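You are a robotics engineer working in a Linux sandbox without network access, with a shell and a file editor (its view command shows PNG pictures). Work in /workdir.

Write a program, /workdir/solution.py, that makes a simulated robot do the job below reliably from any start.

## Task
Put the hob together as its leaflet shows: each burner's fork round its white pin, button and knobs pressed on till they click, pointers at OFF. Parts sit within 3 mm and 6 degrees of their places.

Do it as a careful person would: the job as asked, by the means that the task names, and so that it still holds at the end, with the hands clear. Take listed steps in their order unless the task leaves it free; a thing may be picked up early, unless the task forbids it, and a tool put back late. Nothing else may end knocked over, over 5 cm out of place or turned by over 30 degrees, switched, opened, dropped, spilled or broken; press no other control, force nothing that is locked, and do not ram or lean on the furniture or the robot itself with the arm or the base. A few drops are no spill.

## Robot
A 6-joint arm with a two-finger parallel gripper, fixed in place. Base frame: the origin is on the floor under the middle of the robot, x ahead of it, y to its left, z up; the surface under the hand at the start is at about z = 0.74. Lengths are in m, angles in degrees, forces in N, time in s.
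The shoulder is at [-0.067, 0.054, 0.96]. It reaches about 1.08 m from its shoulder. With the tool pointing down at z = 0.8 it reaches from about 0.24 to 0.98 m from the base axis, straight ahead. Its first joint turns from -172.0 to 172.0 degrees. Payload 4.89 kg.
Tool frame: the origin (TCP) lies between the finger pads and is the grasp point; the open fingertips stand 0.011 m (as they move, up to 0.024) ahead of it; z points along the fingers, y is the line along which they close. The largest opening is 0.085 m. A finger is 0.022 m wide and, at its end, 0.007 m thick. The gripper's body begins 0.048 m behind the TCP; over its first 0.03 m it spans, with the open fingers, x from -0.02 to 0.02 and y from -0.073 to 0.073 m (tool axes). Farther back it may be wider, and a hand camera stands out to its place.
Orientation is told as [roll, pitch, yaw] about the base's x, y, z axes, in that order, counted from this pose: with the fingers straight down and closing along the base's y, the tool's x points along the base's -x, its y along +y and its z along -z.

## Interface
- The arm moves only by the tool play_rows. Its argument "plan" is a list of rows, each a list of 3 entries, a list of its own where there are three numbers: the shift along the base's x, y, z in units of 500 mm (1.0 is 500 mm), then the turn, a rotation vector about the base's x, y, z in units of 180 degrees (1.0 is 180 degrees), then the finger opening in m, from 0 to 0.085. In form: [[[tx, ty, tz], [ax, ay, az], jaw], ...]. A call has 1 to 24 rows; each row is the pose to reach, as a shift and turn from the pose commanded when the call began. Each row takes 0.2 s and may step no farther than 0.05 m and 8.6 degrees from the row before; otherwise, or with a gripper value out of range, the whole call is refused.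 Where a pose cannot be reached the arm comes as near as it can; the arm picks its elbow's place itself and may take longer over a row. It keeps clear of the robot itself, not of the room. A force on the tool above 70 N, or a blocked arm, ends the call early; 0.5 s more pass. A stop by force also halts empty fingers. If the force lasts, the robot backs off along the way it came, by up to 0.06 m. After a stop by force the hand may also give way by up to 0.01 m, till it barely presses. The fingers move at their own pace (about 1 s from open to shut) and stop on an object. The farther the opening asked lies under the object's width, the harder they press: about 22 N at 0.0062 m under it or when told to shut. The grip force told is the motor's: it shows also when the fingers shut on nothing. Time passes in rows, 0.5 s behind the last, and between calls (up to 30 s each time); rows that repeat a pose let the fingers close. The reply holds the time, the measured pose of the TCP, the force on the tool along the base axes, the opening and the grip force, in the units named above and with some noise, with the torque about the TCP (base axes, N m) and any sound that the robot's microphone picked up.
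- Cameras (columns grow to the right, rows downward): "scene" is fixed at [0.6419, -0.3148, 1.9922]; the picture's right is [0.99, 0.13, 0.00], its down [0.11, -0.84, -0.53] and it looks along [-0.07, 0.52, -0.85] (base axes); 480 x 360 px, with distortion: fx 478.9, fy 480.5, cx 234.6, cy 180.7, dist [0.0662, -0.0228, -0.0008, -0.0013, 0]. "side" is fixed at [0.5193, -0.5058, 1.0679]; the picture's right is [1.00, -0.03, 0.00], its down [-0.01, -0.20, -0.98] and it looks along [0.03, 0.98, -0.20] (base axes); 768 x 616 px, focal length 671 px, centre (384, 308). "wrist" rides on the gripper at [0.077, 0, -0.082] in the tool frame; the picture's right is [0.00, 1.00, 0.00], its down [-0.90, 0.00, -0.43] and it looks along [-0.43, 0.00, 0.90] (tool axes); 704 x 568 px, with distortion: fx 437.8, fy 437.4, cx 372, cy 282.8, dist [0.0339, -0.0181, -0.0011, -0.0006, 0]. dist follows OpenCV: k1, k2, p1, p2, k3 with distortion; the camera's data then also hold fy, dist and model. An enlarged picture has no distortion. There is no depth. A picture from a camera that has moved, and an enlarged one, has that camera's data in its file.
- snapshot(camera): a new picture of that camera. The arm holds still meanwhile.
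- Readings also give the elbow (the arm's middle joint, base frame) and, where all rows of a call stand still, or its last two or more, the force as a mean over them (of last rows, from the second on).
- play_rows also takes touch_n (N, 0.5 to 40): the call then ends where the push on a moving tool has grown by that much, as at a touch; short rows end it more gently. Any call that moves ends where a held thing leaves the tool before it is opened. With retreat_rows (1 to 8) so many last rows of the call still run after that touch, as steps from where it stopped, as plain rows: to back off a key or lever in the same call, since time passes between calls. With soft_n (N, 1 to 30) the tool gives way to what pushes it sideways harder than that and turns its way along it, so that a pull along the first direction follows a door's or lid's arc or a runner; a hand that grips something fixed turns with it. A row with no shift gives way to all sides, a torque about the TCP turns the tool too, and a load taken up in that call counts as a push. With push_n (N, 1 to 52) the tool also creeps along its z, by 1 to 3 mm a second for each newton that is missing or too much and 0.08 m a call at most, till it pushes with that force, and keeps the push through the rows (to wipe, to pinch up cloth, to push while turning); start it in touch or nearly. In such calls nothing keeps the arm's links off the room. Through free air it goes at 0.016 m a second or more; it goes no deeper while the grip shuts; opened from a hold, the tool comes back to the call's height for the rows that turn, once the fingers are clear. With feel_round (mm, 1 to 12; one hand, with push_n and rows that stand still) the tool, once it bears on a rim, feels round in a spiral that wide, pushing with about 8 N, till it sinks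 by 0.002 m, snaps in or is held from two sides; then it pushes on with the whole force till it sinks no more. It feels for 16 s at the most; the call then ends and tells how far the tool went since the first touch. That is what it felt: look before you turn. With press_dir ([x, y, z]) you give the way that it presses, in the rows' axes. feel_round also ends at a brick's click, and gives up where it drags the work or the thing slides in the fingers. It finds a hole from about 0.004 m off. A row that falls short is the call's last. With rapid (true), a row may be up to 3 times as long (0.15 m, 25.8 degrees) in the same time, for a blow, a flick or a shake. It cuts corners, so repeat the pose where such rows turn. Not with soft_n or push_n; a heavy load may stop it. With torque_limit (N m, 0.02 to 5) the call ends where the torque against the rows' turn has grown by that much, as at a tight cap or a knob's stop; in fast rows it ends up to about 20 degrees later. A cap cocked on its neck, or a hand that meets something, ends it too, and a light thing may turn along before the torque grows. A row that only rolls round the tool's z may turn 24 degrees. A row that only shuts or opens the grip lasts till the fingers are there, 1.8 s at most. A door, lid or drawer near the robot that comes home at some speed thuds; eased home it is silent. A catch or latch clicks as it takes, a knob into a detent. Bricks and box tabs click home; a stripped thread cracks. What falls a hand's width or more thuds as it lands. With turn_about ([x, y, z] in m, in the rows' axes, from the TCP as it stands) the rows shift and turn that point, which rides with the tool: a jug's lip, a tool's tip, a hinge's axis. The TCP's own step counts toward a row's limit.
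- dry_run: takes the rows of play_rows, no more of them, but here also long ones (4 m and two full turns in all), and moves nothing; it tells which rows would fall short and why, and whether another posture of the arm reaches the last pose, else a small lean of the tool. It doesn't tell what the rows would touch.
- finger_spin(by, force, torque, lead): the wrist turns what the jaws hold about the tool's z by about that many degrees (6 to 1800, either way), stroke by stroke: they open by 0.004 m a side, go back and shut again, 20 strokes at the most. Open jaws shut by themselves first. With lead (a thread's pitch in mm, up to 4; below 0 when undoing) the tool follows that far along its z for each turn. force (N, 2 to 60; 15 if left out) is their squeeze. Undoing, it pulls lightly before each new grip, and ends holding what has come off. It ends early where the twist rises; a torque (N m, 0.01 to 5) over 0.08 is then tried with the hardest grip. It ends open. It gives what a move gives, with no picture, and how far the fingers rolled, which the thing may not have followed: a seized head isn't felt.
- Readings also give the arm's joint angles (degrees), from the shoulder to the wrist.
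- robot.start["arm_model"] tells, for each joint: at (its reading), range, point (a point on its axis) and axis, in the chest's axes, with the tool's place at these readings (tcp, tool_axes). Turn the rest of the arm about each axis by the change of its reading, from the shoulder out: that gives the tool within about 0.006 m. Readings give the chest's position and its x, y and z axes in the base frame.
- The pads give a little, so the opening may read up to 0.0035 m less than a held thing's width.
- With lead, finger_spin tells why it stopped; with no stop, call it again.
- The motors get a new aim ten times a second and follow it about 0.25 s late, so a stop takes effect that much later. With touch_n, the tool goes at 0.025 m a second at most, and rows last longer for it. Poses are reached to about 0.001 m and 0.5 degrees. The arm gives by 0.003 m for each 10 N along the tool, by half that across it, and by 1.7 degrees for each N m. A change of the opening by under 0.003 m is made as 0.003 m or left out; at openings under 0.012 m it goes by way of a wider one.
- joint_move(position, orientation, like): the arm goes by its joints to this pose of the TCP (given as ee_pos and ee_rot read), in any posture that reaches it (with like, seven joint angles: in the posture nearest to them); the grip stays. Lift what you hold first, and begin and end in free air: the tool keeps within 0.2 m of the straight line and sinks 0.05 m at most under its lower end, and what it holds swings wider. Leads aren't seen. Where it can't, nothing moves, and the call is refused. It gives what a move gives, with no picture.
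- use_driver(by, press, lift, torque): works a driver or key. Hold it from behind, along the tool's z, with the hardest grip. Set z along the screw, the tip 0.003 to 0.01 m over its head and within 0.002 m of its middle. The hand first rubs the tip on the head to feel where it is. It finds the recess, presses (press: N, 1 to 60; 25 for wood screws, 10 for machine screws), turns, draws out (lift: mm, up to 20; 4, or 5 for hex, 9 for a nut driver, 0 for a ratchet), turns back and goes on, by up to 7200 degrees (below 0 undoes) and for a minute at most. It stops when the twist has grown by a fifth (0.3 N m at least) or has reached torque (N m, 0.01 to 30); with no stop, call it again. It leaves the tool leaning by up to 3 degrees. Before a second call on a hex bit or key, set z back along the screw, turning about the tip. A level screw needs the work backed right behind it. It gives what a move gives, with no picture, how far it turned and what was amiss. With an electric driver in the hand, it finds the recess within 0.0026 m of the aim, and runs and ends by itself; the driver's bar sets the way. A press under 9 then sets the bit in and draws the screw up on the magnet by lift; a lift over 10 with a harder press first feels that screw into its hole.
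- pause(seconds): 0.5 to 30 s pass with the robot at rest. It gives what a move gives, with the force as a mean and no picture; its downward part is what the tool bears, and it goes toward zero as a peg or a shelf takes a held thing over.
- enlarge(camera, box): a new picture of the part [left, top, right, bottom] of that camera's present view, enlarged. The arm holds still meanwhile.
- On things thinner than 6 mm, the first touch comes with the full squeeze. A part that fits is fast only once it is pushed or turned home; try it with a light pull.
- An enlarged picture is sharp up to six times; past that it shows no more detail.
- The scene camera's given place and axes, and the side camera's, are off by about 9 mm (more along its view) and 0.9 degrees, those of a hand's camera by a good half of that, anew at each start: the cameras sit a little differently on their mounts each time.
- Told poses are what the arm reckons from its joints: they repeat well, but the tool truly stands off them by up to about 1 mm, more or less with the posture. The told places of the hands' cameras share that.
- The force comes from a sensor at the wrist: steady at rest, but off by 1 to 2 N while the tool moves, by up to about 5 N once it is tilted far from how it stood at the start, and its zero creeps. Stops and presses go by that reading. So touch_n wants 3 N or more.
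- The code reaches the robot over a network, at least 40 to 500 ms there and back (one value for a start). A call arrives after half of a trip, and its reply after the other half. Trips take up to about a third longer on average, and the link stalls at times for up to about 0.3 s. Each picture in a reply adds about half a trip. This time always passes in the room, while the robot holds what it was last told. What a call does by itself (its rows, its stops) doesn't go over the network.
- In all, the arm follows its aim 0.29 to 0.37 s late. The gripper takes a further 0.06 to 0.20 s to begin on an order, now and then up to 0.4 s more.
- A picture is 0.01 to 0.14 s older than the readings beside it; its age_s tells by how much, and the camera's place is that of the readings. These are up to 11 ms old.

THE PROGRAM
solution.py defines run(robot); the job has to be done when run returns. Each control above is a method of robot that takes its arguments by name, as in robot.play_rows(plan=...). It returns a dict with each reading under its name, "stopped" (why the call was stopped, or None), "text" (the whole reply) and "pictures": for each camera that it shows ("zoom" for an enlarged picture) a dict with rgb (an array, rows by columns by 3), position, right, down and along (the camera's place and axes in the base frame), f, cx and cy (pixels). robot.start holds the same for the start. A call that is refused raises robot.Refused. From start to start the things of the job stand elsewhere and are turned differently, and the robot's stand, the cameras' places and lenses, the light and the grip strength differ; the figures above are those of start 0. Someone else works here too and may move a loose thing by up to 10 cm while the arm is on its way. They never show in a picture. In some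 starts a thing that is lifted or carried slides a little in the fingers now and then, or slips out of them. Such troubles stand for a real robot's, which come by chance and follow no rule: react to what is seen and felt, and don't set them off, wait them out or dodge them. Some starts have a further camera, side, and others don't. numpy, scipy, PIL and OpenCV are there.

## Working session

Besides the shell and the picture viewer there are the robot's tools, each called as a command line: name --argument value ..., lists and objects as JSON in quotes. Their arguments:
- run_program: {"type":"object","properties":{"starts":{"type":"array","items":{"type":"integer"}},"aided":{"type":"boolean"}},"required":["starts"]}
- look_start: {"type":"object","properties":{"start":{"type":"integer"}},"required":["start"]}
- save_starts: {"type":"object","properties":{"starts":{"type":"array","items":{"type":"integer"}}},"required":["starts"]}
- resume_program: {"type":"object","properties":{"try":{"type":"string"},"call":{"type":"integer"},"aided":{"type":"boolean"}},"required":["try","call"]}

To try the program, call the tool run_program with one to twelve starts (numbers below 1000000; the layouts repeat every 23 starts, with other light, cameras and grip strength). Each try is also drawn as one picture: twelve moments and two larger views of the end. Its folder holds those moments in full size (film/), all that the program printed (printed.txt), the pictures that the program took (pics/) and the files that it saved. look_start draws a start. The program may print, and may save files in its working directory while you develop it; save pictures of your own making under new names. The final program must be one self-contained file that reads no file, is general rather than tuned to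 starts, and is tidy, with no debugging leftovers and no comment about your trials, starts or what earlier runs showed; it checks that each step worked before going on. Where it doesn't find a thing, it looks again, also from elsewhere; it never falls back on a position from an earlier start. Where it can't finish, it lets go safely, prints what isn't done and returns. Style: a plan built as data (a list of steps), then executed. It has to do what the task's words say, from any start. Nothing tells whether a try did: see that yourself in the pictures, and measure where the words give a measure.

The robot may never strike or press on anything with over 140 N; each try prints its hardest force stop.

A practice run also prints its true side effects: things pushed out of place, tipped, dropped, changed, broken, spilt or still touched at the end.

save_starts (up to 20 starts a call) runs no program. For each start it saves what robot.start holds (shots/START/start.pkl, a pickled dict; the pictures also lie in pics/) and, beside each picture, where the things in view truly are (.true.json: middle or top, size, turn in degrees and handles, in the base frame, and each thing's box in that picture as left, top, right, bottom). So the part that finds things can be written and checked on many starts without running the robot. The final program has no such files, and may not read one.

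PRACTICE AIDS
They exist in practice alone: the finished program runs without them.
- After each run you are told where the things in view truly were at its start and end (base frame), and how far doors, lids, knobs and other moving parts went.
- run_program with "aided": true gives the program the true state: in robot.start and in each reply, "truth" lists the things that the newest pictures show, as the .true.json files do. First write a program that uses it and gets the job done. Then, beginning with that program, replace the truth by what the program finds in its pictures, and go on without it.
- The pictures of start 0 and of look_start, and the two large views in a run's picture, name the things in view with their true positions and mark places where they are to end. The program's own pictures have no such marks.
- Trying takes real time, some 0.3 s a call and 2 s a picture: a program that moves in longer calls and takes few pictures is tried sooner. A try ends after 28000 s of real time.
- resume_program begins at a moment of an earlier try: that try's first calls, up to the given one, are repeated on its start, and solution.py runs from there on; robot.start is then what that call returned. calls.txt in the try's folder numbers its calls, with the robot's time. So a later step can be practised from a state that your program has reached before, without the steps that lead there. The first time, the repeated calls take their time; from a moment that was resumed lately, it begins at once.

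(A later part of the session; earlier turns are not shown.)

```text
[221]   hob 1.0 0.43 d(0.1 0.1 0.4 | 0.0 0.0 0.0)
[223]   grip 0.77 0.51 d(0.0 0.1 -0.0 | 0.1 0.0 0.1) 0.0055
[223]   hob 1.0 0.4 d(0.2 0.2 0.2 | 0.0 0.0 0.1)
[225]   touch True d(-0.3 0.1 -0.1 | 0.3 0.3 0.1) [-0.4  0.5 -1.9]
[226]   grip 0.78 0.5 d(0.2 -0.0 0.0 | -0.0 -0.3 0.0) 0.0055
[229]   hob 0.81 0.51 d(0.2 0.2 0.2 | -0.0 -0.0 0.0)
[229]   seated 0.77 0.75 d(-0.2 0.3 -0.1 | 0.1 -0.0 0.2)
[229] pan support of the large burner
[229]  grasp [767.26 363.59 741.61] yaw -4 tilt 0 cost 0.12
[232]   seen d(-0.5 0.3 0.5 | -0.1 0.1 -0.0)
[234]   close 0.91 0.71 d(0.3 0.3 0.1 | -0.0 -0.0 0.0)
[236]   width 5.5 [0.41 0.49 0.63]
[238]   grip 0.9 0.55 d(-0.1 0.4 0.5 | 0.2 -0.0 -0.3) 0.0055
[240]   grip 0.92 0.55 d(-0.0 0.1 0.0 | -0.2 -0.0 -0.1) 0.0055
[240]   hob 0.99 0.4 d(-0.3 0.0 0.2 | -0.0 -0.0 0.0)
[242]   grip 0.84 0.55 d(0.1 0.0 -0.0 | 0.0 -0.1 -0.0) 0.0055
[242]   hob 0.99 0.21 d(-0.1 0.0 0.3 | -0.0 -0.0 0.0)
[244]   touch True d(0.2 0.3 0.5 | -0.1 0.1 -0.2) [ 0.4  0.5 -2. ]
[245]   grip 0.84 0.55 d(0.0 -0.1 -0.1 | -0.1 -0.1 -0.0) 0.0055
[248]   hob 0.7 0.33 d(0.1 0.2 0.9 | -0.0 -0.1 0.0)
[248]   seated 0.81 0.71 d(0.3 0.2 -0.1 | -0.1 0.1 -0.2)
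real 238 cpu 26

start 4: the program ran to its end; ended at 401 s after 243 calls; force stops 0; side effects: none; picture: runs/010_start4/film.png
truly, at the start (base frame, m): tabletop hob middle [0.485, 0.632, 0.783], turned -48.0 degrees; small burner base middle [0.671, 0.328, 0.751], turned 127.0 degrees; small flame ring middle [0.149, 0.851, 0.748], turned -75.0 degrees; small burner cap middle [0.165, 0.626, 0.747], turned 112.0 degrees; pan support middle [0.317, 0.933, 0.766], turned 14.0 degrees; large burner base middle [0.093, 0.713, 0.751], turned -154.0 degrees; large flame ring middle [0.68, 0.161, 0.748], turned 52.0 degrees; large burner cap middle [0.538, 0.315, 0.747], turned -30.0 degrees; pan support middle [0.811, 0.463, 0.766], turned -153.0 degrees; hob knob middle [0.258, 0.547, 0.753], turned -133.0 degrees; hob knob middle [0.433, 0.413, 0.753], turned -120.0 degrees; igniter button middle [0.334, 0.481, 0.748], turned -35.0 degrees
truly, at the end (base frame, m): tabletop hob middle [0.485, 0.632, 0.783], turned -48.0 degrees; small burner base middle [0.449, 0.719, 0.806], turned -48.0 degrees; small flame ring middle [0.444, 0.715, 0.82], turned -93.0 degrees; small burner cap middle [0.444, 0.715, 0.83], turned 109.0 degrees; pan support middle [0.444, 0.715, 0.821], turned 43.0 degrees; large burner base middle [0.568, 0.589, 0.806], turned -48.0 degrees; large flame ring middle [0.563, 0.584, 0.82], turned 96.0 degrees; large burner cap middle [0.563, 0.584, 0.83], turned -5.0 degrees; pan support middle [0.563, 0.585, 0.821], turned 132.0 degrees; hob knob middle [0.353, 0.631, 0.809], turned -47.0 degrees; hob knob middle [0.472, 0.501, 0.809], turned -48.0 degrees; igniter button middle [0.413, 0.566, 0.804], turned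 -36.0 degrees; hob leaflet middle [0.694, 0.826, 0.873], turned -38.0 degrees
| -0.1 0.0 -0.1) 0.0129
[194]   hob 1.0 0.14 d(0.1 0.3 0.2 | 0.0 0.0 -0.0)
[196]   grip 0.91 0.57 d(0.0 -0.0 -0.0 | -0.1 0.1 -0.0) 0.0129
[196]   hob 1.0 0.06 d(-0.0 0.0 0.1 | -0.0 -0.0 0.0)
[198]   touch True d(-0.3 -0.6 1.8 | -0.0 0.0 -0.2) [ 0.  -0.4  1.1]
[199]   press 10 True d(-0.3 -0.7 1.8 | -0.1 0.1 0.3) [-0.2 -0.4  0.8] 
[200]     ! 330.8 snap stopped in row 5: the force on the tool changed by as much as was asked; the commanded pose now lies on the row's line, as far along as the tool got [0.472, 0.5, 0.8355] 0.0129
[200]   press 20 True d(-0.2 -1.0 0.3 | -0.2 0.2 0.3) [-1.5 -4.2  1.2] snap
[201]   grip 0.83 0.57 d(-0.1 -0.1 -0.0 | -0.2 0.1 0.0) 0.0129
[204]   hob 1.0 0.1 d(0.1 0.2 0.2 | -0.0 -0.0 0.0)
[204]   seated 0.92 1.0 d(-0.5 -0.3 -0.2 | -0.8 0.6 -0.6)
[204] pan support of the small burner
[204]  grasp [317.94 932.36 741.43] yaw 59 tilt 10 cost 0.94
[206]   seen d(-0.1 0.0 0.4 | 0.1 0.0 0.1)
[208]   close 0.85 0.78 d(-0.2 0.2 0.2 | 0.0 0.0 0.1)
[210]   width 5.7 [-0.25  0.47  0.71]
[212]   grip 0.83 0.49 d(0.6 -0.6 -0.0 | 0.2 -0.2 -0.2) 0.0057
[214]   grip 0.7 0.49 d(0.0 -0.3 -0.1 | -0.3 -0.0 0.0) 0.0057
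[214]   SLID 0.74 0.49 tool d(0.6 0.0 0.4 | 0.0 0.8 0.0)
[214]   hob 1.0 0.37 d(-0.1 0.0 0.3 | 0.0 0.0 0.0)
[216]   grip 0.68 0.49 d(-0.1 -0.0 -0.2 | -0.1 0.1 0.0) 0.0057
[216]   SLID 0.71 0.49 tool d(0.1 0.1 0.3 | -0.4 0.3 -0.2)
[216]   hob 1.0 0.34 d(-0.1 0.1 0.2 | 0.0 0.0 0.0)
[218]   touch True d(0.1 0.6 -0.0 | 0.6 -0.3 0.1) [-0.4  0.1 -1.8]
[219]   grip 0.73 0.5 d(-0.1 0.2 -0.1 | 0.1 0.1 -0.0) 0.0057
[222]   hob 0.8 0.47 d(0.0 0.0 0.2 | -0.0 0.0 0.0)
[222]   seated 0.77 0.74 d(-0.4 0.8 -0.3 | 0.2 0.1 0.2)
[222] pan support of the large burner
[222]  grasp [811.73 462.19 741.19] yaw 71 tilt 0 cost 0.26
[225]   seen d(-0.0 0.3 0.6 | -0.0 0.1 0.1)
[227]   close 0.79 0.62 d(0.2 -0.2 0.1 | 0.1 -0.0 -0.0)
[229]   width 5.7 [-0.29  0.21  0.35]
[231]   grip 0.84 0.47 d(0.5 -0.8 -0.1 | 0.4 -0.3 0.0) 0.0057
[233]   grip 0.67 0.47 d(-0.0 0.0 -0.1 | -0.0 0.0 0.0) 0.0057
[233]   SLID 0.7 0.47 tool d(0.1 -0.0 0.3 | 0.1 0.4 -0.1)
[233]   hob 1.0 0.38 d(0.1 0.2 -0.0 | 0.0 0.0 -0.1)
[235]   grip 0.71 0.47 d(0.1 -0.0 -0.1 | -0.0 -0.1 -0.0) 0.0057
[235]   hob 0.99 0.29 d(0.1 0.2 0.3 | 0.0 -0.0 -0.0)
[237]   touch True d(0.3 -0.1 0.3 | -0.1 -0.6 0.1) [-0.3 -0.3 -2.2]
[238]   grip 0.74 0.46 d(0.1 -0.1 0.1 | -0.1 -0.0 0.0) 0.0057
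[241]   hob 0.77 0.47 d(0.2 -0.0 0.1 | -0.0 -0.0 -0.0)
[241]   seated 0.7 0.64 d(0.6 0.6 -0.4 | -0.0 -0.2 -0.2)
real 247 cpu 30

start 5: the program ran to its end; ended at 454 s after 244 calls; force stops 0; side effects: none; picture: runs/010_start5/film.png
truly, at the start (base frame, m): tabletop hob middle [0.605, 0.571, 0.783], turned -136.0 degrees; small burner base middle [0.752, 0.452, 0.751], turned 87.0 degrees; small flame ring middle [0.372, 0.702, 0.748], turned 120.0 degrees; small burner cap middle [0.483, 0.751, 0.747], turned -45.0 degrees; pan support middle [0.341, 0.87, 0.766], turned 164.0 degrees; large burner base middle [0.255, 0.632, 0.751], turned 132.0 degrees; large flame ring middle [0.751, 0.207, 0.748], turned 154.0 degrees; large burner cap middle [0.661, 0.325, 0.747], turned -56.0 degrees; pan support middle [0.861, 0.341, 0.766], turned -33.0 degrees; hob knob middle [0.364, 0.595, 0.753], turned 7.0 degrees; hob knob middle [0.57, 0.256, 0.753], turned -169.0 degrees; igniter button middle [0.492, 0.374, 0.748], turned -52.0 degrees
truly, at the end (base frame, m): tabletop hob middle [0.605, 0.571, 0.783], turned -136.0 degrees; small burner base middle [0.69, 0.608, 0.806], turned -137.0 degrees; small flame ring middle [0.685, 0.613, 0.82], turned 43.0 degrees; small burner cap middle [0.685, 0.613, 0.83], turned -96.0 degrees; pan support middle [0.559, 0.491, 0.821], turned 134.0 degrees; large burner base middle [0.563, 0.487, 0.806], turned -137.0 degrees; large flame ring middle [0.558, 0.492, 0.82], turned 155.0 degrees; large burner cap middle [0.557, 0.491, 0.83], turned -69.0 degrees; pan support middle [0.686, 0.614, 0.821], turned -46.0 degrees; hob knob middle [0.6, 0.702, 0.809], turned -136.0 degrees; hob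 knob middle [0.473, 0.581, 0.809], turned -136.0 degrees; igniter button middle [0.537, 0.641, 0.804], turned -49.0 degrees; hob leaflet middle [0.785, 0.841, 0.873], turned -44.0 degrees
]   grip 0.86 0.57 d(0.3 -0.3 -0.1 | -0.3 0.1 0.1) 0.0129
[196]   grip 0.95 0.57 d(0.0 -0.0 -0.0 | -0.3 -0.3 -0.0) 0.0129
[196]   hob 1.0 0.25 d(0.3 0.1 0.2 | 0.0 -0.0 -0.0)
[198]   grip 0.97 0.55 d(0.1 -0.1 0.0 | -0.3 -0.3 -0.1) 0.0129
[198]   hob 1.0 0.17 d(0.2 0.1 0.1 | 0.0 -0.0 -0.0)
[200]   touch True d(0.2 -0.6 1.0 | -0.3 -0.2 -0.1) [ 0.5 -0.2  1.8]
[201]     ! 373.4 snap stopped in row 4: the force on the tool changed by as much as was asked; the commanded pose now lies on the row's line, as far along as the tool got [0.4736, 0.5804, 0.8327] 0.0129
[201]   press 10 True d(0.4 -0.7 -0.4 | -0.6 -0.4 -0.1) [-1.2  0.3 -0.5] snap
[202]   grip 0.94 0.56 d(0.0 -0.1 -0.0 | -0.3 -0.2 0.0) 0.0129
[205]   hob 1.0 0.22 d(0.1 0.0 0.0 | 0.0 -0.0 0.0)
[205]   seated 0.89 1.0 d(0.3 -0.3 -0.0 | -1.0 -0.7 -0.3)
[205] pan support of the small burner
[205]  grasp [861.04 341.41 738.83] yaw 13 tilt 0 cost 0.09
[207]   seen d(-0.7 -0.4 -0.1 | -0.1 0.0 -0.2)
[209]   close 0.85 0.67 d(0.1 0.3 0.4 | -0.1 -0.0 0.0)
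[211]   width 5.6 [-0.2  -0.09  1.47]
[213]   grip 0.84 0.48 d(-0.2 0.3 -0.1 | 0.1 -0.3 -0.1) 0.0056
[215]   grip 0.71 0.48 d(0.0 0.0 -0.0 | 0.0 0.2 -0.0) 0.0056
[215]   hob 0.97 0.45 d(0.1 -0.0 0.1 | -0.0 -0.0 0.0)
[217]   grip 0.72 0.47 d(0.1 0.0 -0.0 | -0.2 -0.3 -0.1) 0.0056
[217]   hob 0.99 0.44 d(0.1 -0.1 0.2 | 0.0 -0.0 0.0)
[219]   touch True d(0.6 0.3 -0.4 | -0.1 -0.5 0.1) [-0.3 -0.1 -0.9]
[220]   grip 0.71 0.47 d(0.1 -0.1 0.1 | -0.1 -0.1 -0.0) 0.0056
[223]   hob 0.79 0.57 d(0.0 -0.3 0.2 | 0.0 -0.0 0.0)
[223]   seated 0.72 0.61 d(1.0 0.3 -0.6 | -0.1 -0.2 -0.0)
[223] pan support of the large burner
[223]  grasp [340.25 870.27 738.84] yaw 29 tilt 0 cost 0.36
[226]   seen d(-0.1 -0.2 0.2 | -0.1 -0.0 0.0)
[228]   close 0.87 0.67 d(-0.3 -0.2 0.1 | -0.0 -0.0 -0.0)
[230]   width 5.6 [ 0.11 -0.24  0.93]
[232]   grip 0.86 0.47 d(-0.1 0.2 -0.1 | -0.1 -0.3 0.3) 0.0056
[234]   grip 0.61 0.48 d(0.1 -0.0 -0.1 | -0.0 0.0 0.0) 0.0056
[234]   SLID 0.63 0.47 tool d(-0.1 -0.0 0.2 | 0.1 0.0 -0.0)
[234]   hob 0.97 0.34 d(-0.3 -0.1 0.3 | 0.0 -0.0 -0.0)
[236]   grip 0.66 0.47 d(0.0 0.0 -0.0 | 0.1 -0.0 -0.0) 0.0056
[236]   SLID 0.67 0.47 tool d(0.0 0.1 0.1 | -0.2 0.2 -0.0)
[236]   hob 0.99 0.24 d(-0.3 0.2 0.1 | -0.0 0.0 -0.0)
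[238]   touch True d(0.4 0.2 -0.3 | -0.1 -0.2 0.3) [ 0.4 -0.1 -1.3]
[239]   grip 0.73 0.47 d(0.2 -0.1 0.0 | -0.0 -0.2 0.1) 0.0056
[242]   hob 0.66 0.44 d(-0.4 -0.2 0.2 | -0.0 0.0 -0.0)
[242]   seated 0.69 0.66 d(0.8 -0.2 -0.5 | -0.1 -0.1 0.2)
real 255 cpu 27

start 6: the program ran to its end; ended at 353 s after 242 calls; force stops 0; side effects: none; picture: runs/010_start6/film.png
truly, at the start (base frame, m): tabletop hob middle [0.519, 0.673, 0.783], turned -36.0 degrees; small burner base middle [0.7, 0.339, 0.751], turned 71.0 degrees; small flame ring middle [0.067, 0.822, 0.748], turned 73.0 degrees; small burner cap middle [0.097, 0.728, 0.747], turned 7.0 degrees; pan support middle [0.297, 0.98, 0.766], turned -171.0 degrees; large burner base middle [0.209, 0.758, 0.751], turned -32.0 degrees; large flame ring middle [0.546, 0.306, 0.748], turned 70.0 degrees; large burner cap middle [0.636, 0.403, 0.747], turned 32.0 degrees; pan support middle [0.825, 0.432, 0.766], turned 56.0 degrees; hob knob middle [0.233, 0.613, 0.753], turned 77.0 degrees; hob knob middle [0.444, 0.438, 0.753], turned 138.0 degrees; igniter button middle [0.42, 0.492, 0.748], turned 75.0 degrees
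truly, at the end (base frame, m): tabletop hob middle [0.519, 0.673, 0.783], turned -36.0 degrees; small burner base middle [0.467, 0.751, 0.806], turned -36.0 degrees; small flame ring middle [0.462, 0.745, 0.82], turned 53.0 degrees; small burner cap middle [0.463, 0.745, 0.83], turned -16.0 degrees; pan support middle [0.463, 0.746, 0.821], turned 143.0 degrees; large burner base middle [0.609, 0.646, 0.806], turned -37.0 degrees; large flame ring middle [0.605, 0.641, 0.82], turned 92.0 degrees; large burner cap middle [0.605, 0.641, 0.83], turned 55.0 degrees; pan support middle [0.605, 0.642, 0.821], turned 54.0 degrees; hob knob middle [0.39, 0.647, 0.809], turned -36.0 degrees; hob knob middle [0.532, 0.542, 0.809], turned -37.0 degrees; igniter button middle [0.461, 0.594, 0.804], turned 72.0 degrees; hob leaflet middle [0.747, 0.836, 0.873], turned -46.0 degrees
0 -0.1) 0.0127
[192]   SLID 0.72 0.6 tool d(0.4 0.1 0.5 | 0.1 4.2 -0.2)
[192]   hob 1.0 0.23 d(-0.2 -0.7 -0.0 | 0.0 0.0 0.0)
[194]   grip 0.67 0.58 d(-0.0 0.1 -0.0 | 0.1 -0.0 -0.0) 0.0127
[194]   SLID 0.7 0.61 tool d(0.6 0.0 0.2 | -0.1 4.6 0.1)
[194]   hob 1.0 0.15 d(-0.3 -0.7 0.2 | -0.0 -0.0 -0.0)
[196]   touch True d(0.1 -0.2 7.7 | -0.0 -0.1 -0.0) [0.4 1.2 0.4]
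[197]   press 10 True d(0.3 0.5 1.7 | 0.0 -0.2 -0.0) [0.2 1.1 2. ] 
[198]     ! 289.6 snap stopped in row 5: the force on the tool changed by as much as was asked; the commanded pose now lies on the row's line, as far along as the tool got [0.5315, 0.5421, 0.8316] 0.0127
[198]   press 20 True d(0.2 0.3 0.1 | 0.4 -0.3 -0.0) [0.8 0.7 1.5] snap
[199]   grip 0.68 0.6 d(-0.0 0.1 0.0 | 0.1 -0.0 0.0) 0.0127
[199]   SLID 0.75 0.61 tool d(0.6 -0.1 0.2 | 0.5 4.5 -0.4)
[202]   hob 1.0 0.2 d(-0.4 -0.7 0.1 | -0.0 -0.0 -0.0)
[202]   seated 0.89 1.0 d(0.4 0.7 0.9 | 0.6 -0.4 0.0)
[202] pan support of the small burner
[202]  grasp [296.88 980.94 738.52] yaw 54 tilt 20 cost 1.84
[205]   seen d(-0.2 -0.7 -0.1 | -0.0 -0.0 -0.1)
[207]   close 0.85 0.89 d(0.0 -0.1 0.2 | 0.1 -0.0 -0.0)
[209]   width 5.7 [-0.22  0.9   0.73]
[211]   grip 0.92 0.62 d(-0.0 -0.6 -0.2 | -0.5 0.2 -0.3) 0.0057
[213]   grip 0.72 0.63 d(-0.5 -0.1 -0.5 | -0.0 0.7 0.2) 0.0057
[213]   hob 0.99 0.6 d(-0.1 -0.0 0.1 | 0.0 0.0 -0.0)
[215]   grip 0.82 0.63 d(-0.3 -0.1 -0.1 | -0.1 0.5 0.1) 0.0057
[215]   hob 0.98 0.44 d(-0.2 -0.4 0.1 | 0.1 0.0 0.0)
[217]   touch True d(1.0 -0.1 0.4 | -0.2 -0.3 -0.1) [-0.3  0.4 -1.8]
[218]   grip 0.77 0.63 d(-0.2 0.3 -0.2 | 0.3 0.2 0.0) 0.0057
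[221]   hob 0.77 0.7 d(-0.3 -0.2 0.2 | 0.1 0.0 0.0)
[221]   seated 0.78 0.89 d(0.5 0.3 -0.1 | -0.1 -0.1 -0.4)
[221] pan support of the large burner
[221]  grasp [825.56 432.58 738.47] yaw 11 tilt 0 cost 0.07
[224]   seen d(-0.4 0.1 -0.1 | -0.1 0.1 0.0)
[226]   close 0.83 0.74 d(0.0 0.2 0.2 | -0.0 -0.0 0.0)
[228]   width 5.7 [-0.49  0.67  0.95]
[230]   grip 0.89 0.51 d(0.4 -0.7 0.0 | 0.1 -0.2 -0.6) 0.0057
[232]   grip 0.77 0.51 d(0.0 0.0 0.0 | 0.0 -0.0 0.0) 0.0057
[232]   hob 1.0 0.39 d(0.3 -0.2 -0.0 | 0.0 -0.0 -0.0)
[234]   grip 0.77 0.51 d(0.0 -0.0 -0.1 | 0.0 0.0 0.0) 0.0057
[234]   hob 1.0 0.3 d(0.1 -0.4 -0.2 | 0.0 -0.0 -0.0)
[236]   touch True d(0.0 0.6 -0.0 | -0.1 -0.3 -0.2) [-0.5  0.4 -1.6]
[237]   grip 0.79 0.51 d(0.0 0.1 0.0 | 0.1 -0.1 -0.0) 0.0057
[240]   hob 0.78 0.47 d(-0.1 -0.2 -0.1 | -0.0 -0.0 -0.0)
[240]   seated 0.74 0.77 d(0.3 0.9 -0.1 | -0.1 -0.0 0.0)
real 233 cpu 24

start 7: the program ran to its end; ended at 351 s after 243 calls; force stops 0; side effects: none; picture: runs/010_start7/film.png
truly, at the start (base frame, m): tabletop hob middle [0.53, 0.672, 0.783], turned -45.0 degrees; small burner base middle [0.601, 0.398, 0.751], turned -63.0 degrees; small flame ring middle [0.164, 0.944, 0.748], turned 180.0 degrees; small burner cap middle [0.21, 0.853, 0.747], turned 89.0 degrees; pan support middle [0.369, 0.968, 0.766], turned -8.0 degrees; large burner base middle [0.231, 0.74, 0.751], turned 3.0 degrees; large flame ring middle [0.716, 0.414, 0.748], turned 167.0 degrees; large burner cap middle [0.649, 0.326, 0.747], turned 20.0 degrees; pan support middle [0.807, 0.533, 0.766], turned 145.0 degrees; hob knob middle [0.29, 0.616, 0.753], turned -51.0 degrees; hob knob middle [0.484, 0.445, 0.753], turned -57.0 degrees; igniter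 button middle [0.389, 0.566, 0.748], turned 19.0 degrees
truly, at the end (base frame, m): tabletop hob middle [0.53, 0.672, 0.783], turned -45.0 degrees; small burner base middle [0.491, 0.756, 0.806], turned -45.0 degrees; small flame ring middle [0.485, 0.751, 0.82], turned 151.0 degrees; small burner cap middle [0.486, 0.752, 0.83], turned 60.0 degrees; pan support middle [0.486, 0.752, 0.821], turned 45.0 degrees; large burner base middle [0.615, 0.632, 0.806], turned -45.0 degrees; large flame ring middle [0.61, 0.627, 0.82], turned -173.0 degrees; large burner cap middle [0.61, 0.627, 0.83], turned 47.0 degrees; pan support middle [0.611, 0.627, 0.821], turned 135.0 degrees; hob knob middle [0.399, 0.665, 0.809], turned -45.0 degrees; hob knob middle [0.523, 0.54, 0.809], turned -45.0 degrees; igniter button middle [0.461, 0.602, 0.804], turned 19.0 degrees
d(-0.1 0.1 0.1 | -0.1 0.1 0.7)
[190]   width 12.8 [0.01 0.56 1.03]
[192]   grip 0.92 0.56 d(0.1 -0.4 0.0 | -0.3 0.2 0.2) 0.0128
[194]   grip 0.88 0.56 d(0.0 -0.1 0.0 | -0.2 0.0 0.2) 0.0128
[194]   hob 1.0 0.17 d(-0.0 0.4 0.0 | 0.0 0.0 -0.0)
[196]   grip 0.95 0.55 d(-0.0 -0.1 0.0 | -0.2 0.2 0.0) 0.0128
[196]   hob 1.0 0.06 d(0.0 0.2 0.2 | -0.0 -0.0 0.0)
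[198]   touch True d(-0.4 -0.0 1.7 | 0.1 -0.2 0.2) [-0.3  0.2  2.1]
[199]   press 10 True d(-0.3 -0.1 1.7 | 0.1 -0.1 0.2) [-0.6  0.2  2. ] 
[200]     ! 288.0 snap stopped in row 5: the force on the tool changed by as much as was asked; the commanded pose now lies on the row's line, as far along as the tool got [0.5224, 0.5397, 0.8341] 0.0128
[200]   press 20 True d(-0.5 -0.6 0.3 | -0.3 0.2 -0.2) [0.9 1.7 1.4] snap
[201]   grip 0.92 0.56 d(-0.0 -0.0 -0.0 | -0.1 0.2 0.1) 0.0128
[204]   hob 1.0 0.13 d(-0.0 0.3 0.2 | -0.0 -0.0 0.0)
[204]   seated 0.91 1.0 d(-0.4 -0.4 -0.1 | -0.6 0.6 -0.4)
[204] pan support of the small burner
[204]  grasp [368.76 968.17 741.3 ] yaw 37 tilt 30 cost 2.39
[206]   seen d(-0.0 -0.2 0.2 | -0.1 -0.1 -0.1)
[208]   close 0.9 0.93 d(-0.2 0.2 -0.2 | 0.1 -0.0 -0.0)
[210]   width 5.6 [0.58 2.21 0.36]
[212]   grip 0.9 0.72 d(-0.7 0.8 0.2 | 0.1 0.1 0.0) 0.0056
[214]   grip 0.84 0.71 d(-0.0 -0.0 -0.1 | -0.0 0.1 -0.1) 0.0056
[214]   hob 1.0 0.24 d(0.3 0.1 -0.1 | -0.0 -0.0 -0.0)
[216]   grip 0.81 0.71 d(0.1 -0.1 0.1 | -0.1 -0.1 0.1) 0.0056
[216]   hob 1.0 0.13 d(0.0 0.1 0.2 | 0.0 -0.0 0.0)
[218]   touch True d(0.1 0.3 0.1 | 0.1 -0.0 0.0) [ 1.   1.6 -2.2]
[219]   grip 0.85 0.71 d(-0.2 -0.1 -0.1 | -0.1 0.2 0.0) 0.0056
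[222]   hob 0.76 0.25 d(0.4 0.0 -0.0 | 0.0 -0.0 0.0)
[222]   seated 0.76 0.92 d(0.1 0.4 -0.2 | 0.1 -0.0 -0.3)
[222] pan support of the large burner
[222]  grasp [806.4  533.07 741.43] yaw 10 tilt 0 cost 0.28
[225]   seen d(-0.1 -0.4 0.0 | -0.1 -0.1 -0.1)
[227]   close 0.87 0.75 d(0.3 0.1 0.2 | -0.0 -0.0 0.0)
[229]   width 5.6 [-0.52  1.07  0.78]
[231]   grip 0.87 0.5 d(-0.3 -0.1 0.1 | 0.0 -0.1 0.2) 0.0056
[233]   grip 0.74 0.5 d(0.0 -0.0 0.0 | -0.0 0.1 0.0) 0.0056
[233]   hob 1.0 0.39 d(0.2 0.0 0.3 | -0.0 -0.0 -0.0)
[235]   grip 0.73 0.5 d(0.0 0.0 -0.0 | 0.0 -0.1 -0.0) 0.0056
[235]   hob 1.0 0.28 d(0.2 0.2 0.3 | -0.0 -0.0 -0.0)
[237]   touch True d(0.4 -0.0 -0.0 | 0.1 -0.3 -0.1) [-0.2  0.8 -2.7]
[238]   grip 0.73 0.49 d(0.1 -0.1 0.0 | -0.2 -0.2 -0.0) 0.0056
[241]   hob 0.77 0.45 d(0.2 0.2 0.2 | -0.0 -0.0 -0.0)
[241]   seated 0.77 0.76 d(0.5 -0.2 -0.2 | -0.0 -0.0 -0.1)
real 239 cpu 25

start 8: the program ran to its end; ended at 355 s after 238 calls; force stops 0; side effects: none; picture: runs/010_start8/film.png
truly, at the start (base frame, m): tabletop hob middle [0.631, 0.618, 0.783], turned -45.0 degrees; small burner base middle [0.676, 0.282, 0.751], turned -159.0 degrees; small flame ring middle [0.223, 0.88, 0.748], turned 107.0 degrees; small burner cap middle [0.323, 0.763, 0.747], turned 138.0 degrees; pan support middle [0.487, 0.909, 0.766], turned 9.0 degrees; large burner base middle [0.326, 0.601, 0.751], turned -37.0 degrees; large flame ring middle [0.768, 0.223, 0.748], turned -155.0 degrees; large burner cap middle [0.731, 0.358, 0.747], turned -122.0 degrees; pan support middle [0.914, 0.436, 0.766], turned 71.0 degrees; hob knob middle [0.41, 0.542, 0.753], turned -99.0 degrees; hob knob middle [0.595, 0.331, 0.753], turned 159.0 degrees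; igniter button middle [0.629, 0.38, 0.748], turned 18.0 degrees
truly, at the end (base frame, m): tabletop hob middle [0.631, 0.618, 0.783], turned -45.0 degrees; small burner base middle [0.592, 0.703, 0.806], turned -45.0 degrees; small flame ring middle [0.586, 0.699, 0.82], turned 88.0 degrees; small burner cap middle [0.586, 0.698, 0.83], turned 123.0 degrees; pan support middle [0.587, 0.698, 0.821], turned -45.0 degrees; large burner base middle [0.716, 0.578, 0.806], turned -45.0 degrees; large flame ring middle [0.71, 0.573, 0.82], turned -129.0 degrees; large burner cap middle [0.711, 0.573, 0.83], turned -91.0 degrees; pan support middle [0.711, 0.573, 0.821], turned 45.0 degrees; hob knob middle [0.499, 0.612, 0.809], turned -45.0 degrees; hob knob middle [0.623, 0.487, 0.809], turned -45.0 degrees; igniter button middle [0.561, 0.549, 0.804], turned 0.0 degrees
6]   grip 0.72 0.56 d(0.9 -0.2 0.0 | 0.3 0.2 0.2) 0.0129
[189]   grip 0.89 0.56 d(-0.3 0.1 -0.1 | 0.3 0.2 -0.4) 0.0129
[189]   hob 1.0 0.19 d(-0.0 0.4 0.0 | 0.0 0.0 0.0)
[191]   grip 0.92 0.56 d(-0.1 0.0 -0.1 | 0.1 0.1 -0.1) 0.0129
[191]   hob 1.0 0.1 d(-0.3 0.3 0.2 | -0.0 -0.0 0.0)
[193]   touch True d(-0.6 -0.0 6.7 | -0.1 0.1 -0.3) [ 0.2  0.3 -0.1]
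[194]   press 10 True d(-0.3 -0.1 1.7 | -0.1 0.1 -0.3) [-0.3  0.   1.3] 
[195]     ! 293.4 snap stopped in row 5: the force on the tool changed by as much as was asked; the commanded pose now lies on the row's line, as far along as the tool got [0.623, 0.4863, 0.8329] 0.0129
[195]   press 20 True d(-0.6 -0.3 0.5 | -0.1 0.1 -0.2) [-4.4 -1.4  0.7] snap
[196]   grip 0.89 0.56 d(-0.1 -0.0 -0.0 | -0.1 0.2 0.1) 0.0129
[199]   hob 1.0 0.14 d(0.0 0.3 0.1 | -0.0 -0.0 0.0)
[199]   seated 0.9 1.0 d(-0.4 -0.3 -0.1 | -0.9 0.6 -0.4)
[199] pan support of the small burner
[199]  grasp [486.6  908.74 739.76] yaw 54 tilt 20 cost 1.6
[201]   seen d(-0.1 -0.2 -0.0 | 0.1 -0.0 0.1)
[203]   close 0.89 0.89 d(0.1 0.3 0.2 | 0.0 -0.1 -0.0)
[205]   width 5.5 [ 0.23 -0.59  0.67]
[207]   grip 0.86 0.61 d(-0.5 0.6 -0.0 | 0.0 -0.0 -0.1) 0.0055
[209]   grip 0.72 0.61 d(-0.3 0.0 -0.3 | -0.1 0.3 -0.1) 0.0055
[209]   hob 1.0 0.53 d(0.0 0.1 0.4 | -0.0 -0.0 -0.0)
[211]   grip 0.74 0.61 d(-0.1 -0.0 0.0 | 0.0 0.2 0.1) 0.0055
[211]   hob 0.98 0.44 d(-0.1 0.2 0.5 | 0.0 -0.0 0.0)
[213]   touch True d(0.4 0.3 -0.2 | -0.0 -0.3 0.1) [-0.3 -0.2 -1.4]
[214]   grip 0.77 0.61 d(-0.1 -0.0 -0.1 | -0.0 0.1 -0.0) 0.0055
[217]   hob 0.73 0.67 d(-0.2 0.1 0.5 | -0.0 -0.0 -0.0)
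[217]   seated 0.75 0.89 d(0.5 -0.2 -0.3 | -0.0 -0.3 -0.0)
[217] pan support of the large burner
[217]  grasp [913.82 436.41 739.54] yaw 26 tilt 10 cost 0.82
[220]   seen d(0.0 -0.1 0.1 | -0.0 -0.0 -0.1)
[222]   close 0.88 0.83 d(0.2 -0.2 0.3 | 0.1 -0.0 0.1)
[224]   width 5.5 [-0.27  0.17  0.63]
[226]   grip 0.88 0.54 d(-0.2 1.0 0.1 | 0.2 -0.1 -0.1) 0.0055
[228]   grip 0.73 0.54 d(-0.0 0.1 0.0 | -0.0 0.0 -0.1) 0.0055
[228]   hob 1.0 0.3 d(-0.0 0.3 0.1 | -0.0 -0.0 -0.0)
[230]   grip 0.7 0.54 d(0.0 -0.0 0.0 | 0.1 0.0 0.1) 0.0055
[230]   SLID 0.71 0.54 tool d(-0.1 -0.0 -0.0 | 0.1 -0.1 0.1)
[230]   hob 1.0 0.24 d(0.1 0.2 0.2 | -0.0 -0.0 -0.0)
[232]   touch True d(0.7 0.3 0.0 | 0.2 -0.2 -0.1) [-0.2  0.1 -1. ]
[233]   grip 0.72 0.54 d(0.1 -0.1 0.0 | -0.1 -0.1 0.0) 0.0055
[236]   hob 0.76 0.42 d(0.0 -0.0 0.2 | -0.0 -0.0 -0.0)
[236]   seated 0.76 0.85 d(0.5 -0.1 -0.2 | 0.1 -0.1 -0.0)
real 229 cpu 22

start 9: the program ran to its end; ended at 269 s after 193 calls; force stops 0; side effects: none; picture: runs/010_start9/film.png
truly, at the start (base frame, m): tabletop hob middle [0.412, 0.7, 0.783], turned -52.0 degrees; small burner base middle [0.431, 0.373, 0.751], turned 173.0 degrees; small flame ring middle [0.199, 0.632, 0.748], turned -37.0 degrees; small burner cap middle [0.1, 0.855, 0.747], turned 11.0 degrees; pan support middle [0.183, 0.984, 0.766], turned -88.0 degrees; large burner base middle [-0.004, 0.921, 0.751], turned -169.0 degrees; large flame ring middle [0.54, 0.29, 0.748], turned -39.0 degrees; large burner cap middle [0.502, 0.441, 0.747], turned -41.0 degrees; pan support middle [0.699, 0.419, 0.766], turned -18.0 degrees; hob knob middle [0.107, 0.7, 0.753], turned -125.0 degrees; hob knob middle [0.359, 0.486, 0.753], turned 145.0 degrees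; igniter button middle [0.302, 0.548, 0.748], turned 115.0 degrees
truly, at the end (base frame, m): tabletop hob middle [0.412, 0.7, 0.783], turned -52.0 degrees; small burner base middle [0.382, 0.789, 0.806], turned -51.0 degrees; small flame ring middle [0.377, 0.784, 0.82], turned -47.0 degrees; small burner cap middle [0.377, 0.784, 0.83], turned -10.0 degrees; pan support middle [0.183, 0.984, 0.766], turned -88.0 degrees; large burner base middle [0.492, 0.651, 0.806], turned -52.0 degrees; large flame ring middle [0.486, 0.647, 0.82], turned -2.0 degrees; large burner cap middle [0.487, 0.647, 0.83], turned -1.0 degrees; pan support middle [0.699, 0.419, 0.766], turned -18.0 degrees; hob knob middle [0.28, 0.708, 0.809], turned -52.0 degrees; hob knob middle [0.359, 0.486, 0.753], turned 145.0 degrees; igniter button middle [0.335, 0.639, 0.804], turned 109.0 degrees
8 0.5 -0.1 | -0.1 0.1 -0.4)
[136] igniter button
[136]  grasp [302.36 547.24 740.14] yaw 60 tilt 0 cost 1.46
[138]   seen d(0.2 0.1 0.1 | 0.0 -0.0 0.0)
[140]   close 0.92 1.0 d(-0.1 -0.0 -0.6 | 0.1 -0.0 -0.7)
[142]   width 20.0 [-0.39  0.09  0.21]
[144]   grip 1.0 0.52 d(-0.4 0.7 -0.1 | 0.0 -0.0 0.0) 0.02
[146]   grip 0.98 0.52 d(0.0 0.1 -0.1 | 0.0 0.0 0.0) 0.02
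[146]   hob 1.0 0.34 d(-0.1 -0.3 -0.1 | 0.0 -0.0 -0.0)
[148]   grip 0.98 0.52 d(-0.0 0.0 -0.0 | 0.0 0.0 0.0) 0.02
[148]   hob 1.0 0.11 d(0.1 -0.4 0.1 | -0.0 -0.0 -0.0)
[150]   touch True d(-0.3 0.2 5.8 | -0.2 0.0 -0.3) [0.  0.  0.2]
[151]     ! 213.2 snap stopped in row 6: the force on the tool changed by as much as was asked; the commanded pose now lies on the row's line, as far along as the tool got [0.3357, 0.6382, 0.8241] 0.02
[151]   press 10 True d(0.2 0.3 -0.6 | 0.0 0.1 0.2) [0.1 0.5 1.1] snap
[152]   grip 1.0 0.52 d(0.1 0.0 -0.1 | 0.0 0.0 0.0) 0.02
[155]   hob 1.0 0.35 d(0.1 -0.4 0.2 | 0.0 -0.0 -0.0)
[155]   seated 0.92 1.0 d(0.4 0.4 -1.6 | -0.7 0.4 -1.4)
[155] left knob
[155]  grasp [108.23 699.52 740.32] yaw -34 tilt 0 cost 0.72
[157]   seen d(-0.9 0.6 -0.0 | 0.1 0.1 -0.3)
[159]   close 0.89 0.9 d(0.4 0.1 0.1 | 0.1 0.2 -0.1)
[161]   width 12.7 [-0.18  0.23  0.44]
[163]   grip 1.0 0.54 d(0.5 0.9 0.0 | -0.0 0.2 0.1) 0.0127
[165]   grip 0.89 0.54 d(-0.0 -0.0 0.1 | 0.1 -0.0 -0.0) 0.0127
[165]   hob 1.0 0.18 d(-0.1 -0.3 -0.1 | -0.0 -0.0 0.0)
[167]   grip 0.95 0.55 d(-0.1 0.0 -0.0 | 0.0 0.2 -0.1) 0.0127
[167]   hob 0.94 0.11 d(-0.2 -0.2 -0.1 | 0.0 -0.0 -0.0)
[169]   touch True d(0.1 -0.3 7.7 | -0.2 0.1 0.3) [-0.4 -0.3 -0.7]
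[170]   press 10 True d(-0.4 -0.3 1.3 | -0.2 0.1 -0.3) [-0.8 -0.1  1. ] 
[171]     ! 240.9 snap stopped in row 5: the force on the tool changed by as much as was asked; the commanded pose now lies on the row's line, as far along as the tool got [0.2806, 0.7072, 0.8338] 0.0127
[171]   press 20 True d(-0.8 -0.1 0.2 | -0.3 0.2 -0.2) [-1.6  0.4 -0.4] snap
[172]   grip 0.94 0.56 d(-0.0 0.0 -0.0 | -0.0 0.1 0.1) 0.0127
[175]   hob 1.0 0.15 d(0.0 -0.3 0.0 | -0.0 -0.0 0.0)
[175]   seated 0.91 1.0 d(-0.5 -0.4 0.2 | -0.7 0.0 -1.6)
[175] right knob
right knob: the part is out of reach
[181] right knob
right knob: the part is out of reach
[183] right knob
right knob: the part is out of reach
[185] right knob
right knob: the part is out of reach
[187] right knob
right knob: the part is out of reach
[189] right knob
right knob: the part is out of reach
not done: right knob
real 185 cpu 22

start 10: the program ran to its end; ended at 376 s after 233 calls; force stops 0; side effects: none; picture: runs/010_start10/film.png
truly, at the start (base frame, m): tabletop hob middle [0.617, 0.635, 0.783], turned -47.0 degrees; small burner base middle [0.723, 0.222, 0.751], turned -99.0 degrees; small flame ring middle [0.206, 0.935, 0.748], turned -68.0 degrees; small burner cap middle [0.325, 0.729, 0.747], turned 125.0 degrees; pan support middle [0.489, 0.939, 0.766], turned 50.0 degrees; large burner base middle [0.367, 0.602, 0.751], turned -6.0 degrees; large flame ring middle [0.804, 0.174, 0.748], turned -20.0 degrees; large burner cap middle [0.679, 0.338, 0.747], turned 140.0 degrees; pan support middle [0.915, 0.5, 0.766], turned 142.0 degrees; hob knob middle [0.469, 0.513, 0.753], turned -76.0 degrees; hob knob middle [0.559, 0.384, 0.753], turned 69.0 degrees; igniter button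 middle [0.544, 0.466, 0.748], turned -102.0 degrees
truly, at the end (base frame, m): tabletop hob middle [0.617, 0.635, 0.783], turned -47.0 degrees; small burner base middle [0.58, 0.721, 0.806], turned -47.0 degrees; small flame ring middle [0.575, 0.716, 0.82], turned -105.0 degrees; small burner cap middle [0.576, 0.717, 0.83], turned 107.0 degrees; pan support middle [0.576, 0.717, 0.821], turned 43.0 degrees; large burner base middle [0.7, 0.592, 0.806], turned -48.0 degrees; large flame ring middle [0.695, 0.587, 0.82], turned 11.0 degrees; large burner cap middle [0.695, 0.587, 0.83], turned 154.0 degrees; pan support middle [0.694, 0.587, 0.821], turned 133.0 degrees; hob knob middle [0.485, 0.633, 0.809], turned -48.0 degrees; hob knob middle [0.604, 0.504, 0.809], turned -47.0 degrees; igniter button middle [0.545, 0.568, 0.804], turned -99.0 degrees
(0.4 -0.2 0.2 | 0.0 -0.0 0.0)
[180]   width 12.9 [-0.41  0.74  0.22]
[182]   grip 0.86 0.55 d(-0.2 -0.6 -0.0 | 0.0 -0.1 -0.2) 0.0129
[184]   grip 0.87 0.53 d(-0.1 0.0 0.0 | -0.1 0.2 0.1) 0.0129
[184]   hob 1.0 0.17 d(0.1 0.0 0.1 | 0.0 0.0 -0.0)
[186]   grip 0.88 0.55 d(-0.0 -0.1 0.0 | -0.2 0.2 0.1) 0.0129
[186]   hob 1.0 0.06 d(0.1 0.1 0.1 | -0.0 -0.0 0.0)
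[188]   touch True d(-0.4 0.2 8.3 | 0.2 0.2 0.1) [-0.8  0.2 -1. ]
[189]   press 10 True d(-0.8 -0.1 1.7 | -0.1 -0.2 -0.4) [-0.5  0.1  0.4] 
[190]     ! 306.9 snap stopped in row 5: the force on the tool changed by as much as was asked; the commanded pose now lies on the row's line, as far along as the tool got [0.6034, 0.5032, 0.8331] 0.0129
[190]   press 20 True d(-0.7 -0.5 0.5 | -0.1 0.2 -0.0) [-2.8 -3.1  2.3] snap
[191]   grip 0.89 0.55 d(-0.1 -0.1 0.0 | -0.1 0.2 0.1) 0.0129
[194]   hob 1.0 0.13 d(0.4 0.1 0.1 | -0.0 -0.0 0.0)
[194]   seated 0.88 1.0 d(-0.5 -0.5 -0.1 | -0.2 0.6 -0.2)
[194] pan support of the small burner
[194]  grasp [489.24 940.47 740.62] yaw -265 tilt 30 cost 3.85
[196]   seen d(-0.1 -0.5 0.4 | 0.1 -0.1 -0.1)
[198]   close 0.84 0.93 d(-0.2 -0.0 0.2 | 0.1 0.1 0.2)
[200]   width 5.6 [ 0.08  0.02 -1.72]
[202]   grip 0.81 0.7 d(-0.7 -0.1 -0.1 | -0.1 0.0 0.1) 0.0056
[204]   grip 0.8 0.7 d(-0.1 -0.0 -0.1 | -0.1 0.1 0.0) 0.0056
[204]   hob 1.0 0.23 d(0.4 0.0 0.1 | -0.0 -0.0 0.0)
[206]   grip 0.78 0.7 d(-0.0 -0.1 0.0 | -0.2 -0.1 -0.1) 0.0056
[206]   hob 1.0 0.12 d(0.1 -0.1 0.2 | 0.0 0.0 0.0)
[208]   touch True d(0.1 0.5 0.1 | 0.2 0.1 0.0) [-0.3 -0.1 -3.5]
[209]   grip 0.79 0.69 d(0.2 -0.1 -0.1 | -0.0 -0.1 0.1) 0.0056
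[212]   hob 0.75 0.23 d(0.3 -0.3 0.3 | 0.0 0.0 0.0)
[212]   seated 0.7 0.92 d(0.7 0.8 -0.2 | 0.3 -0.1 -0.1)
[212] pan support of the large burner
[212]  grasp [915.9  501.45 740.52] yaw 7 tilt 20 cost 4.1
[215]   seen d(0.0 -0.3 0.4 | -0.0 -0.1 -0.0)
[217]   close 0.89 0.89 d(-0.1 0.2 0.2 | 0.0 -0.1 0.0)
[219]   width 5.6 [0.5  0.1  0.51]
[221]   grip 0.83 0.62 d(0.5 0.2 0.3 | 0.2 -0.2 0.1) 0.0056
[223]   grip 0.72 0.62 d(0.0 -0.0 -0.1 | -0.1 -0.0 -0.1) 0.0056
[223]   hob 0.99 0.26 d(0.1 -0.4 0.0 | 0.0 0.0 0.0)
[225]   grip 0.74 0.63 d(-0.0 -0.0 0.2 | -0.1 0.1 -0.1) 0.0056
[225]   hob 1.0 0.13 d(0.0 -0.0 0.2 | -0.0 -0.0 0.0)
[227]   touch True d(-0.0 0.1 0.3 | 0.0 -0.2 0.3) [ 0.2  0.6 -2.3]
[228]   grip 0.72 0.63 d(0.0 -0.1 0.0 | -0.1 -0.0 -0.1) 0.0056
[231]   hob 0.73 0.3 d(0.0 -0.0 0.2 | -0.0 -0.0 -0.0)
[231]   seated 0.73 0.9 d(-0.0 -0.2 -0.2 | -0.0 -0.2 0.3)
real 232 cpu 25

start 11: the program ran to its end; ended at 433 s after 251 calls; force stops 0; side effects: none; picture: runs/010_start11/film.png
truly, at the start (base frame, m): tabletop hob middle [0.513, 0.59, 0.783], turned 44.0 degrees; small burner base middle [0.72, 0.197, 0.751], turned 43.0 degrees; small flame ring middle [0.152, 0.763, 0.748], turned -25.0 degrees; small burner cap middle [0.413, 0.743, 0.747], turned 108.0 degrees; pan support middle [0.249, 0.979, 0.766], turned -44.0 degrees; large burner base middle [0.078, 0.854, 0.751], turned 97.0 degrees; large flame ring middle [0.521, 0.226, 0.748], turned -83.0 degrees; large burner cap middle [0.631, 0.349, 0.747], turned -24.0 degrees; pan support middle [0.784, 0.459, 0.766], turned 100.0 degrees; hob knob middle [0.282, 0.69, 0.753], turned -9.0 degrees; hob knob middle [0.437, 0.345, 0.753], turned -121.0 degrees; igniter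 button middle [0.366, 0.423, 0.748], turned -121.0 degrees
truly, at the end (base frame, m): tabletop hob middle [0.513, 0.59, 0.783], turned 44.0 degrees; small burner base middle [0.429, 0.551, 0.806], turned 45.0 degrees; small flame ring middle [0.434, 0.546, 0.82], turned -119.0 degrees; small burner cap middle [0.434, 0.545, 0.83], turned 20.0 degrees; pan support middle [0.559, 0.669, 0.821], turned -135.0 degrees; large burner base middle [0.554, 0.674, 0.806], turned 44.0 degrees; large flame ring middle [0.559, 0.669, 0.82], turned -98.0 degrees; large burner cap middle [0.559, 0.669, 0.83], turned -41.0 degrees; pan support middle [0.433, 0.546, 0.821], turned 45.0 degrees; hob knob middle [0.645, 0.581, 0.809], turned 44.0 degrees; hob knob middle [0.519, 0.458, 0.809], turned 45.0 degrees; igniter button middle [0.582, 0.52, 0.804], turned -119.0 degrees; hob leaflet middle [0.685, 0.859, 0.873], turned -48.0 degrees
04]   grip 0.95 0.55 d(0.1 -0.1 0.1 | -0.3 -0.1 0.1) 0.0127
[204]   hob 0.94 0.06 d(-0.6 0.2 0.4 | -0.0 -0.0 0.0)
[206]   touch True d(0.8 -0.6 7.3 | 0.0 -0.2 0.1) [-0.4  0.3  0.3]
[207]   press 10 True d(0.9 -0.3 2.0 | 0.1 0.2 0.0) [-0.8 -0.4  1.6] 
[208]     ! 354.9 snap stopped in row 5: the force on the tool changed by as much as was asked; the commanded pose now lies on the row's line, as far along as the tool got [0.6462, 0.5799, 0.8325] 0.0127
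[208]   press 20 True d(0.8 -0.9 0.4 | -0.4 -0.2 0.0) [-2.3 -2.5  1.3] snap
[209]   grip 0.92 0.55 d(0.1 -0.1 0.1 | -0.3 -0.3 0.2) 0.0127
[212]   hob 0.93 0.15 d(-0.4 0.6 0.4 | 0.0 -0.0 0.1)
[212]   seated 0.82 1.0 d(0.2 -0.6 -0.3 | -0.3 -0.7 -0.2)
[212] pan support of the small burner
[212]  grasp [785.82 458.31 739.93] yaw 54 tilt 0 cost 0.19
[214]   seen d(-1.4 0.4 0.5 | 0.1 -0.1 0.0)
[216]   close 0.82 0.75 d(-0.0 -0.0 0.1 | -0.0 -0.1 -0.0)
[218]   width 5.6 [-1.25  0.25  1.08]
[220]   grip 0.78 0.54 d(-1.0 0.3 0.2 | 0.3 -0.2 0.1) 0.0056
[222]   grip 0.68 0.55 d(-0.1 -0.0 -0.0 | -0.1 0.2 0.1) 0.0056
[222]   SLID 0.67 0.55 tool d(0.1 -0.0 0.0 | 0.1 0.2 -0.1)
[222]   hob 0.98 0.43 d(0.3 0.1 0.3 | 0.0 -0.0 -0.0)
[224]   grip 0.72 0.54 d(0.1 -0.1 0.0 | -0.1 -0.4 -0.1) 0.0056
[224]   hob 0.95 0.37 d(0.3 0.0 0.4 | -0.0 0.0 -0.1)
[226]   touch True d(-0.4 -0.4 -0.2 | -0.1 -0.5 0.2) [-1.1  0.1 -1.6]
[227]   grip 0.71 0.54 d(0.2 0.0 0.1 | -0.1 -0.2 -0.0) 0.0056
[230]   hob 0.69 0.48 d(0.0 -0.2 0.3 | -0.0 0.0 -0.0)
[230]   seated 0.65 0.69 d(0.3 -0.3 -0.3 | -0.1 -0.2 0.0)
[230] pan support of the large burner
[230]  grasp [249.88 978.57 740.48] yaw 85 tilt 15 cost 1.44
[233]   seen d(-1.1 0.4 -0.1 | 0.0 0.1 5.4)
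[235]   close 0.84 0.88 d(-0.2 -0.1 0.3 | 0.1 0.0 0.0)
[237]   width 5.6 [-0.91  0.66  0.58]
[239]   grip 0.76 0.61 d(-0.3 -0.2 0.2 | 0.2 -0.1 -0.0) 0.0056
[241]   grip 0.59 0.62 d(-0.5 0.1 -0.4 | -0.0 0.5 -0.1) 0.0056
[241]   SLID 0.66 0.62 tool d(0.9 0.1 0.5 | 0.0 0.9 0.1)
[241]   hob 1.0 0.26 d(-0.4 0.5 0.3 | 0.0 -0.0 -0.0)
[243]   grip 0.63 0.62 d(-0.2 -0.0 -0.1 | -0.1 0.5 -0.1) 0.0056
[243]   SLID 0.63 0.62 tool d(0.3 0.0 0.1 | 0.1 0.6 0.0)
[243]   hob 1.0 0.18 d(-0.5 0.6 -0.0 | -0.0 -0.0 0.0)
[245]   touch True d(0.4 0.8 0.1 | 0.2 -0.5 0.2) [-0.8  0.5 -1. ]
[246]   grip 0.66 0.62 d(-0.1 -0.1 -0.1 | -0.1 0.1 -0.0) 0.0056
[246]   SLID 0.66 0.63 tool d(0.1 -0.1 0.1 | 0.2 0.1 -0.0)
[249]   hob 0.77 0.33 d(-0.5 0.5 0.4 | 0.0 -0.0 0.0)
[249]   seated 0.68 0.89 d(0.8 0.1 -0.2 | -0.1 -0.2 0.2)
real 257 cpu 30

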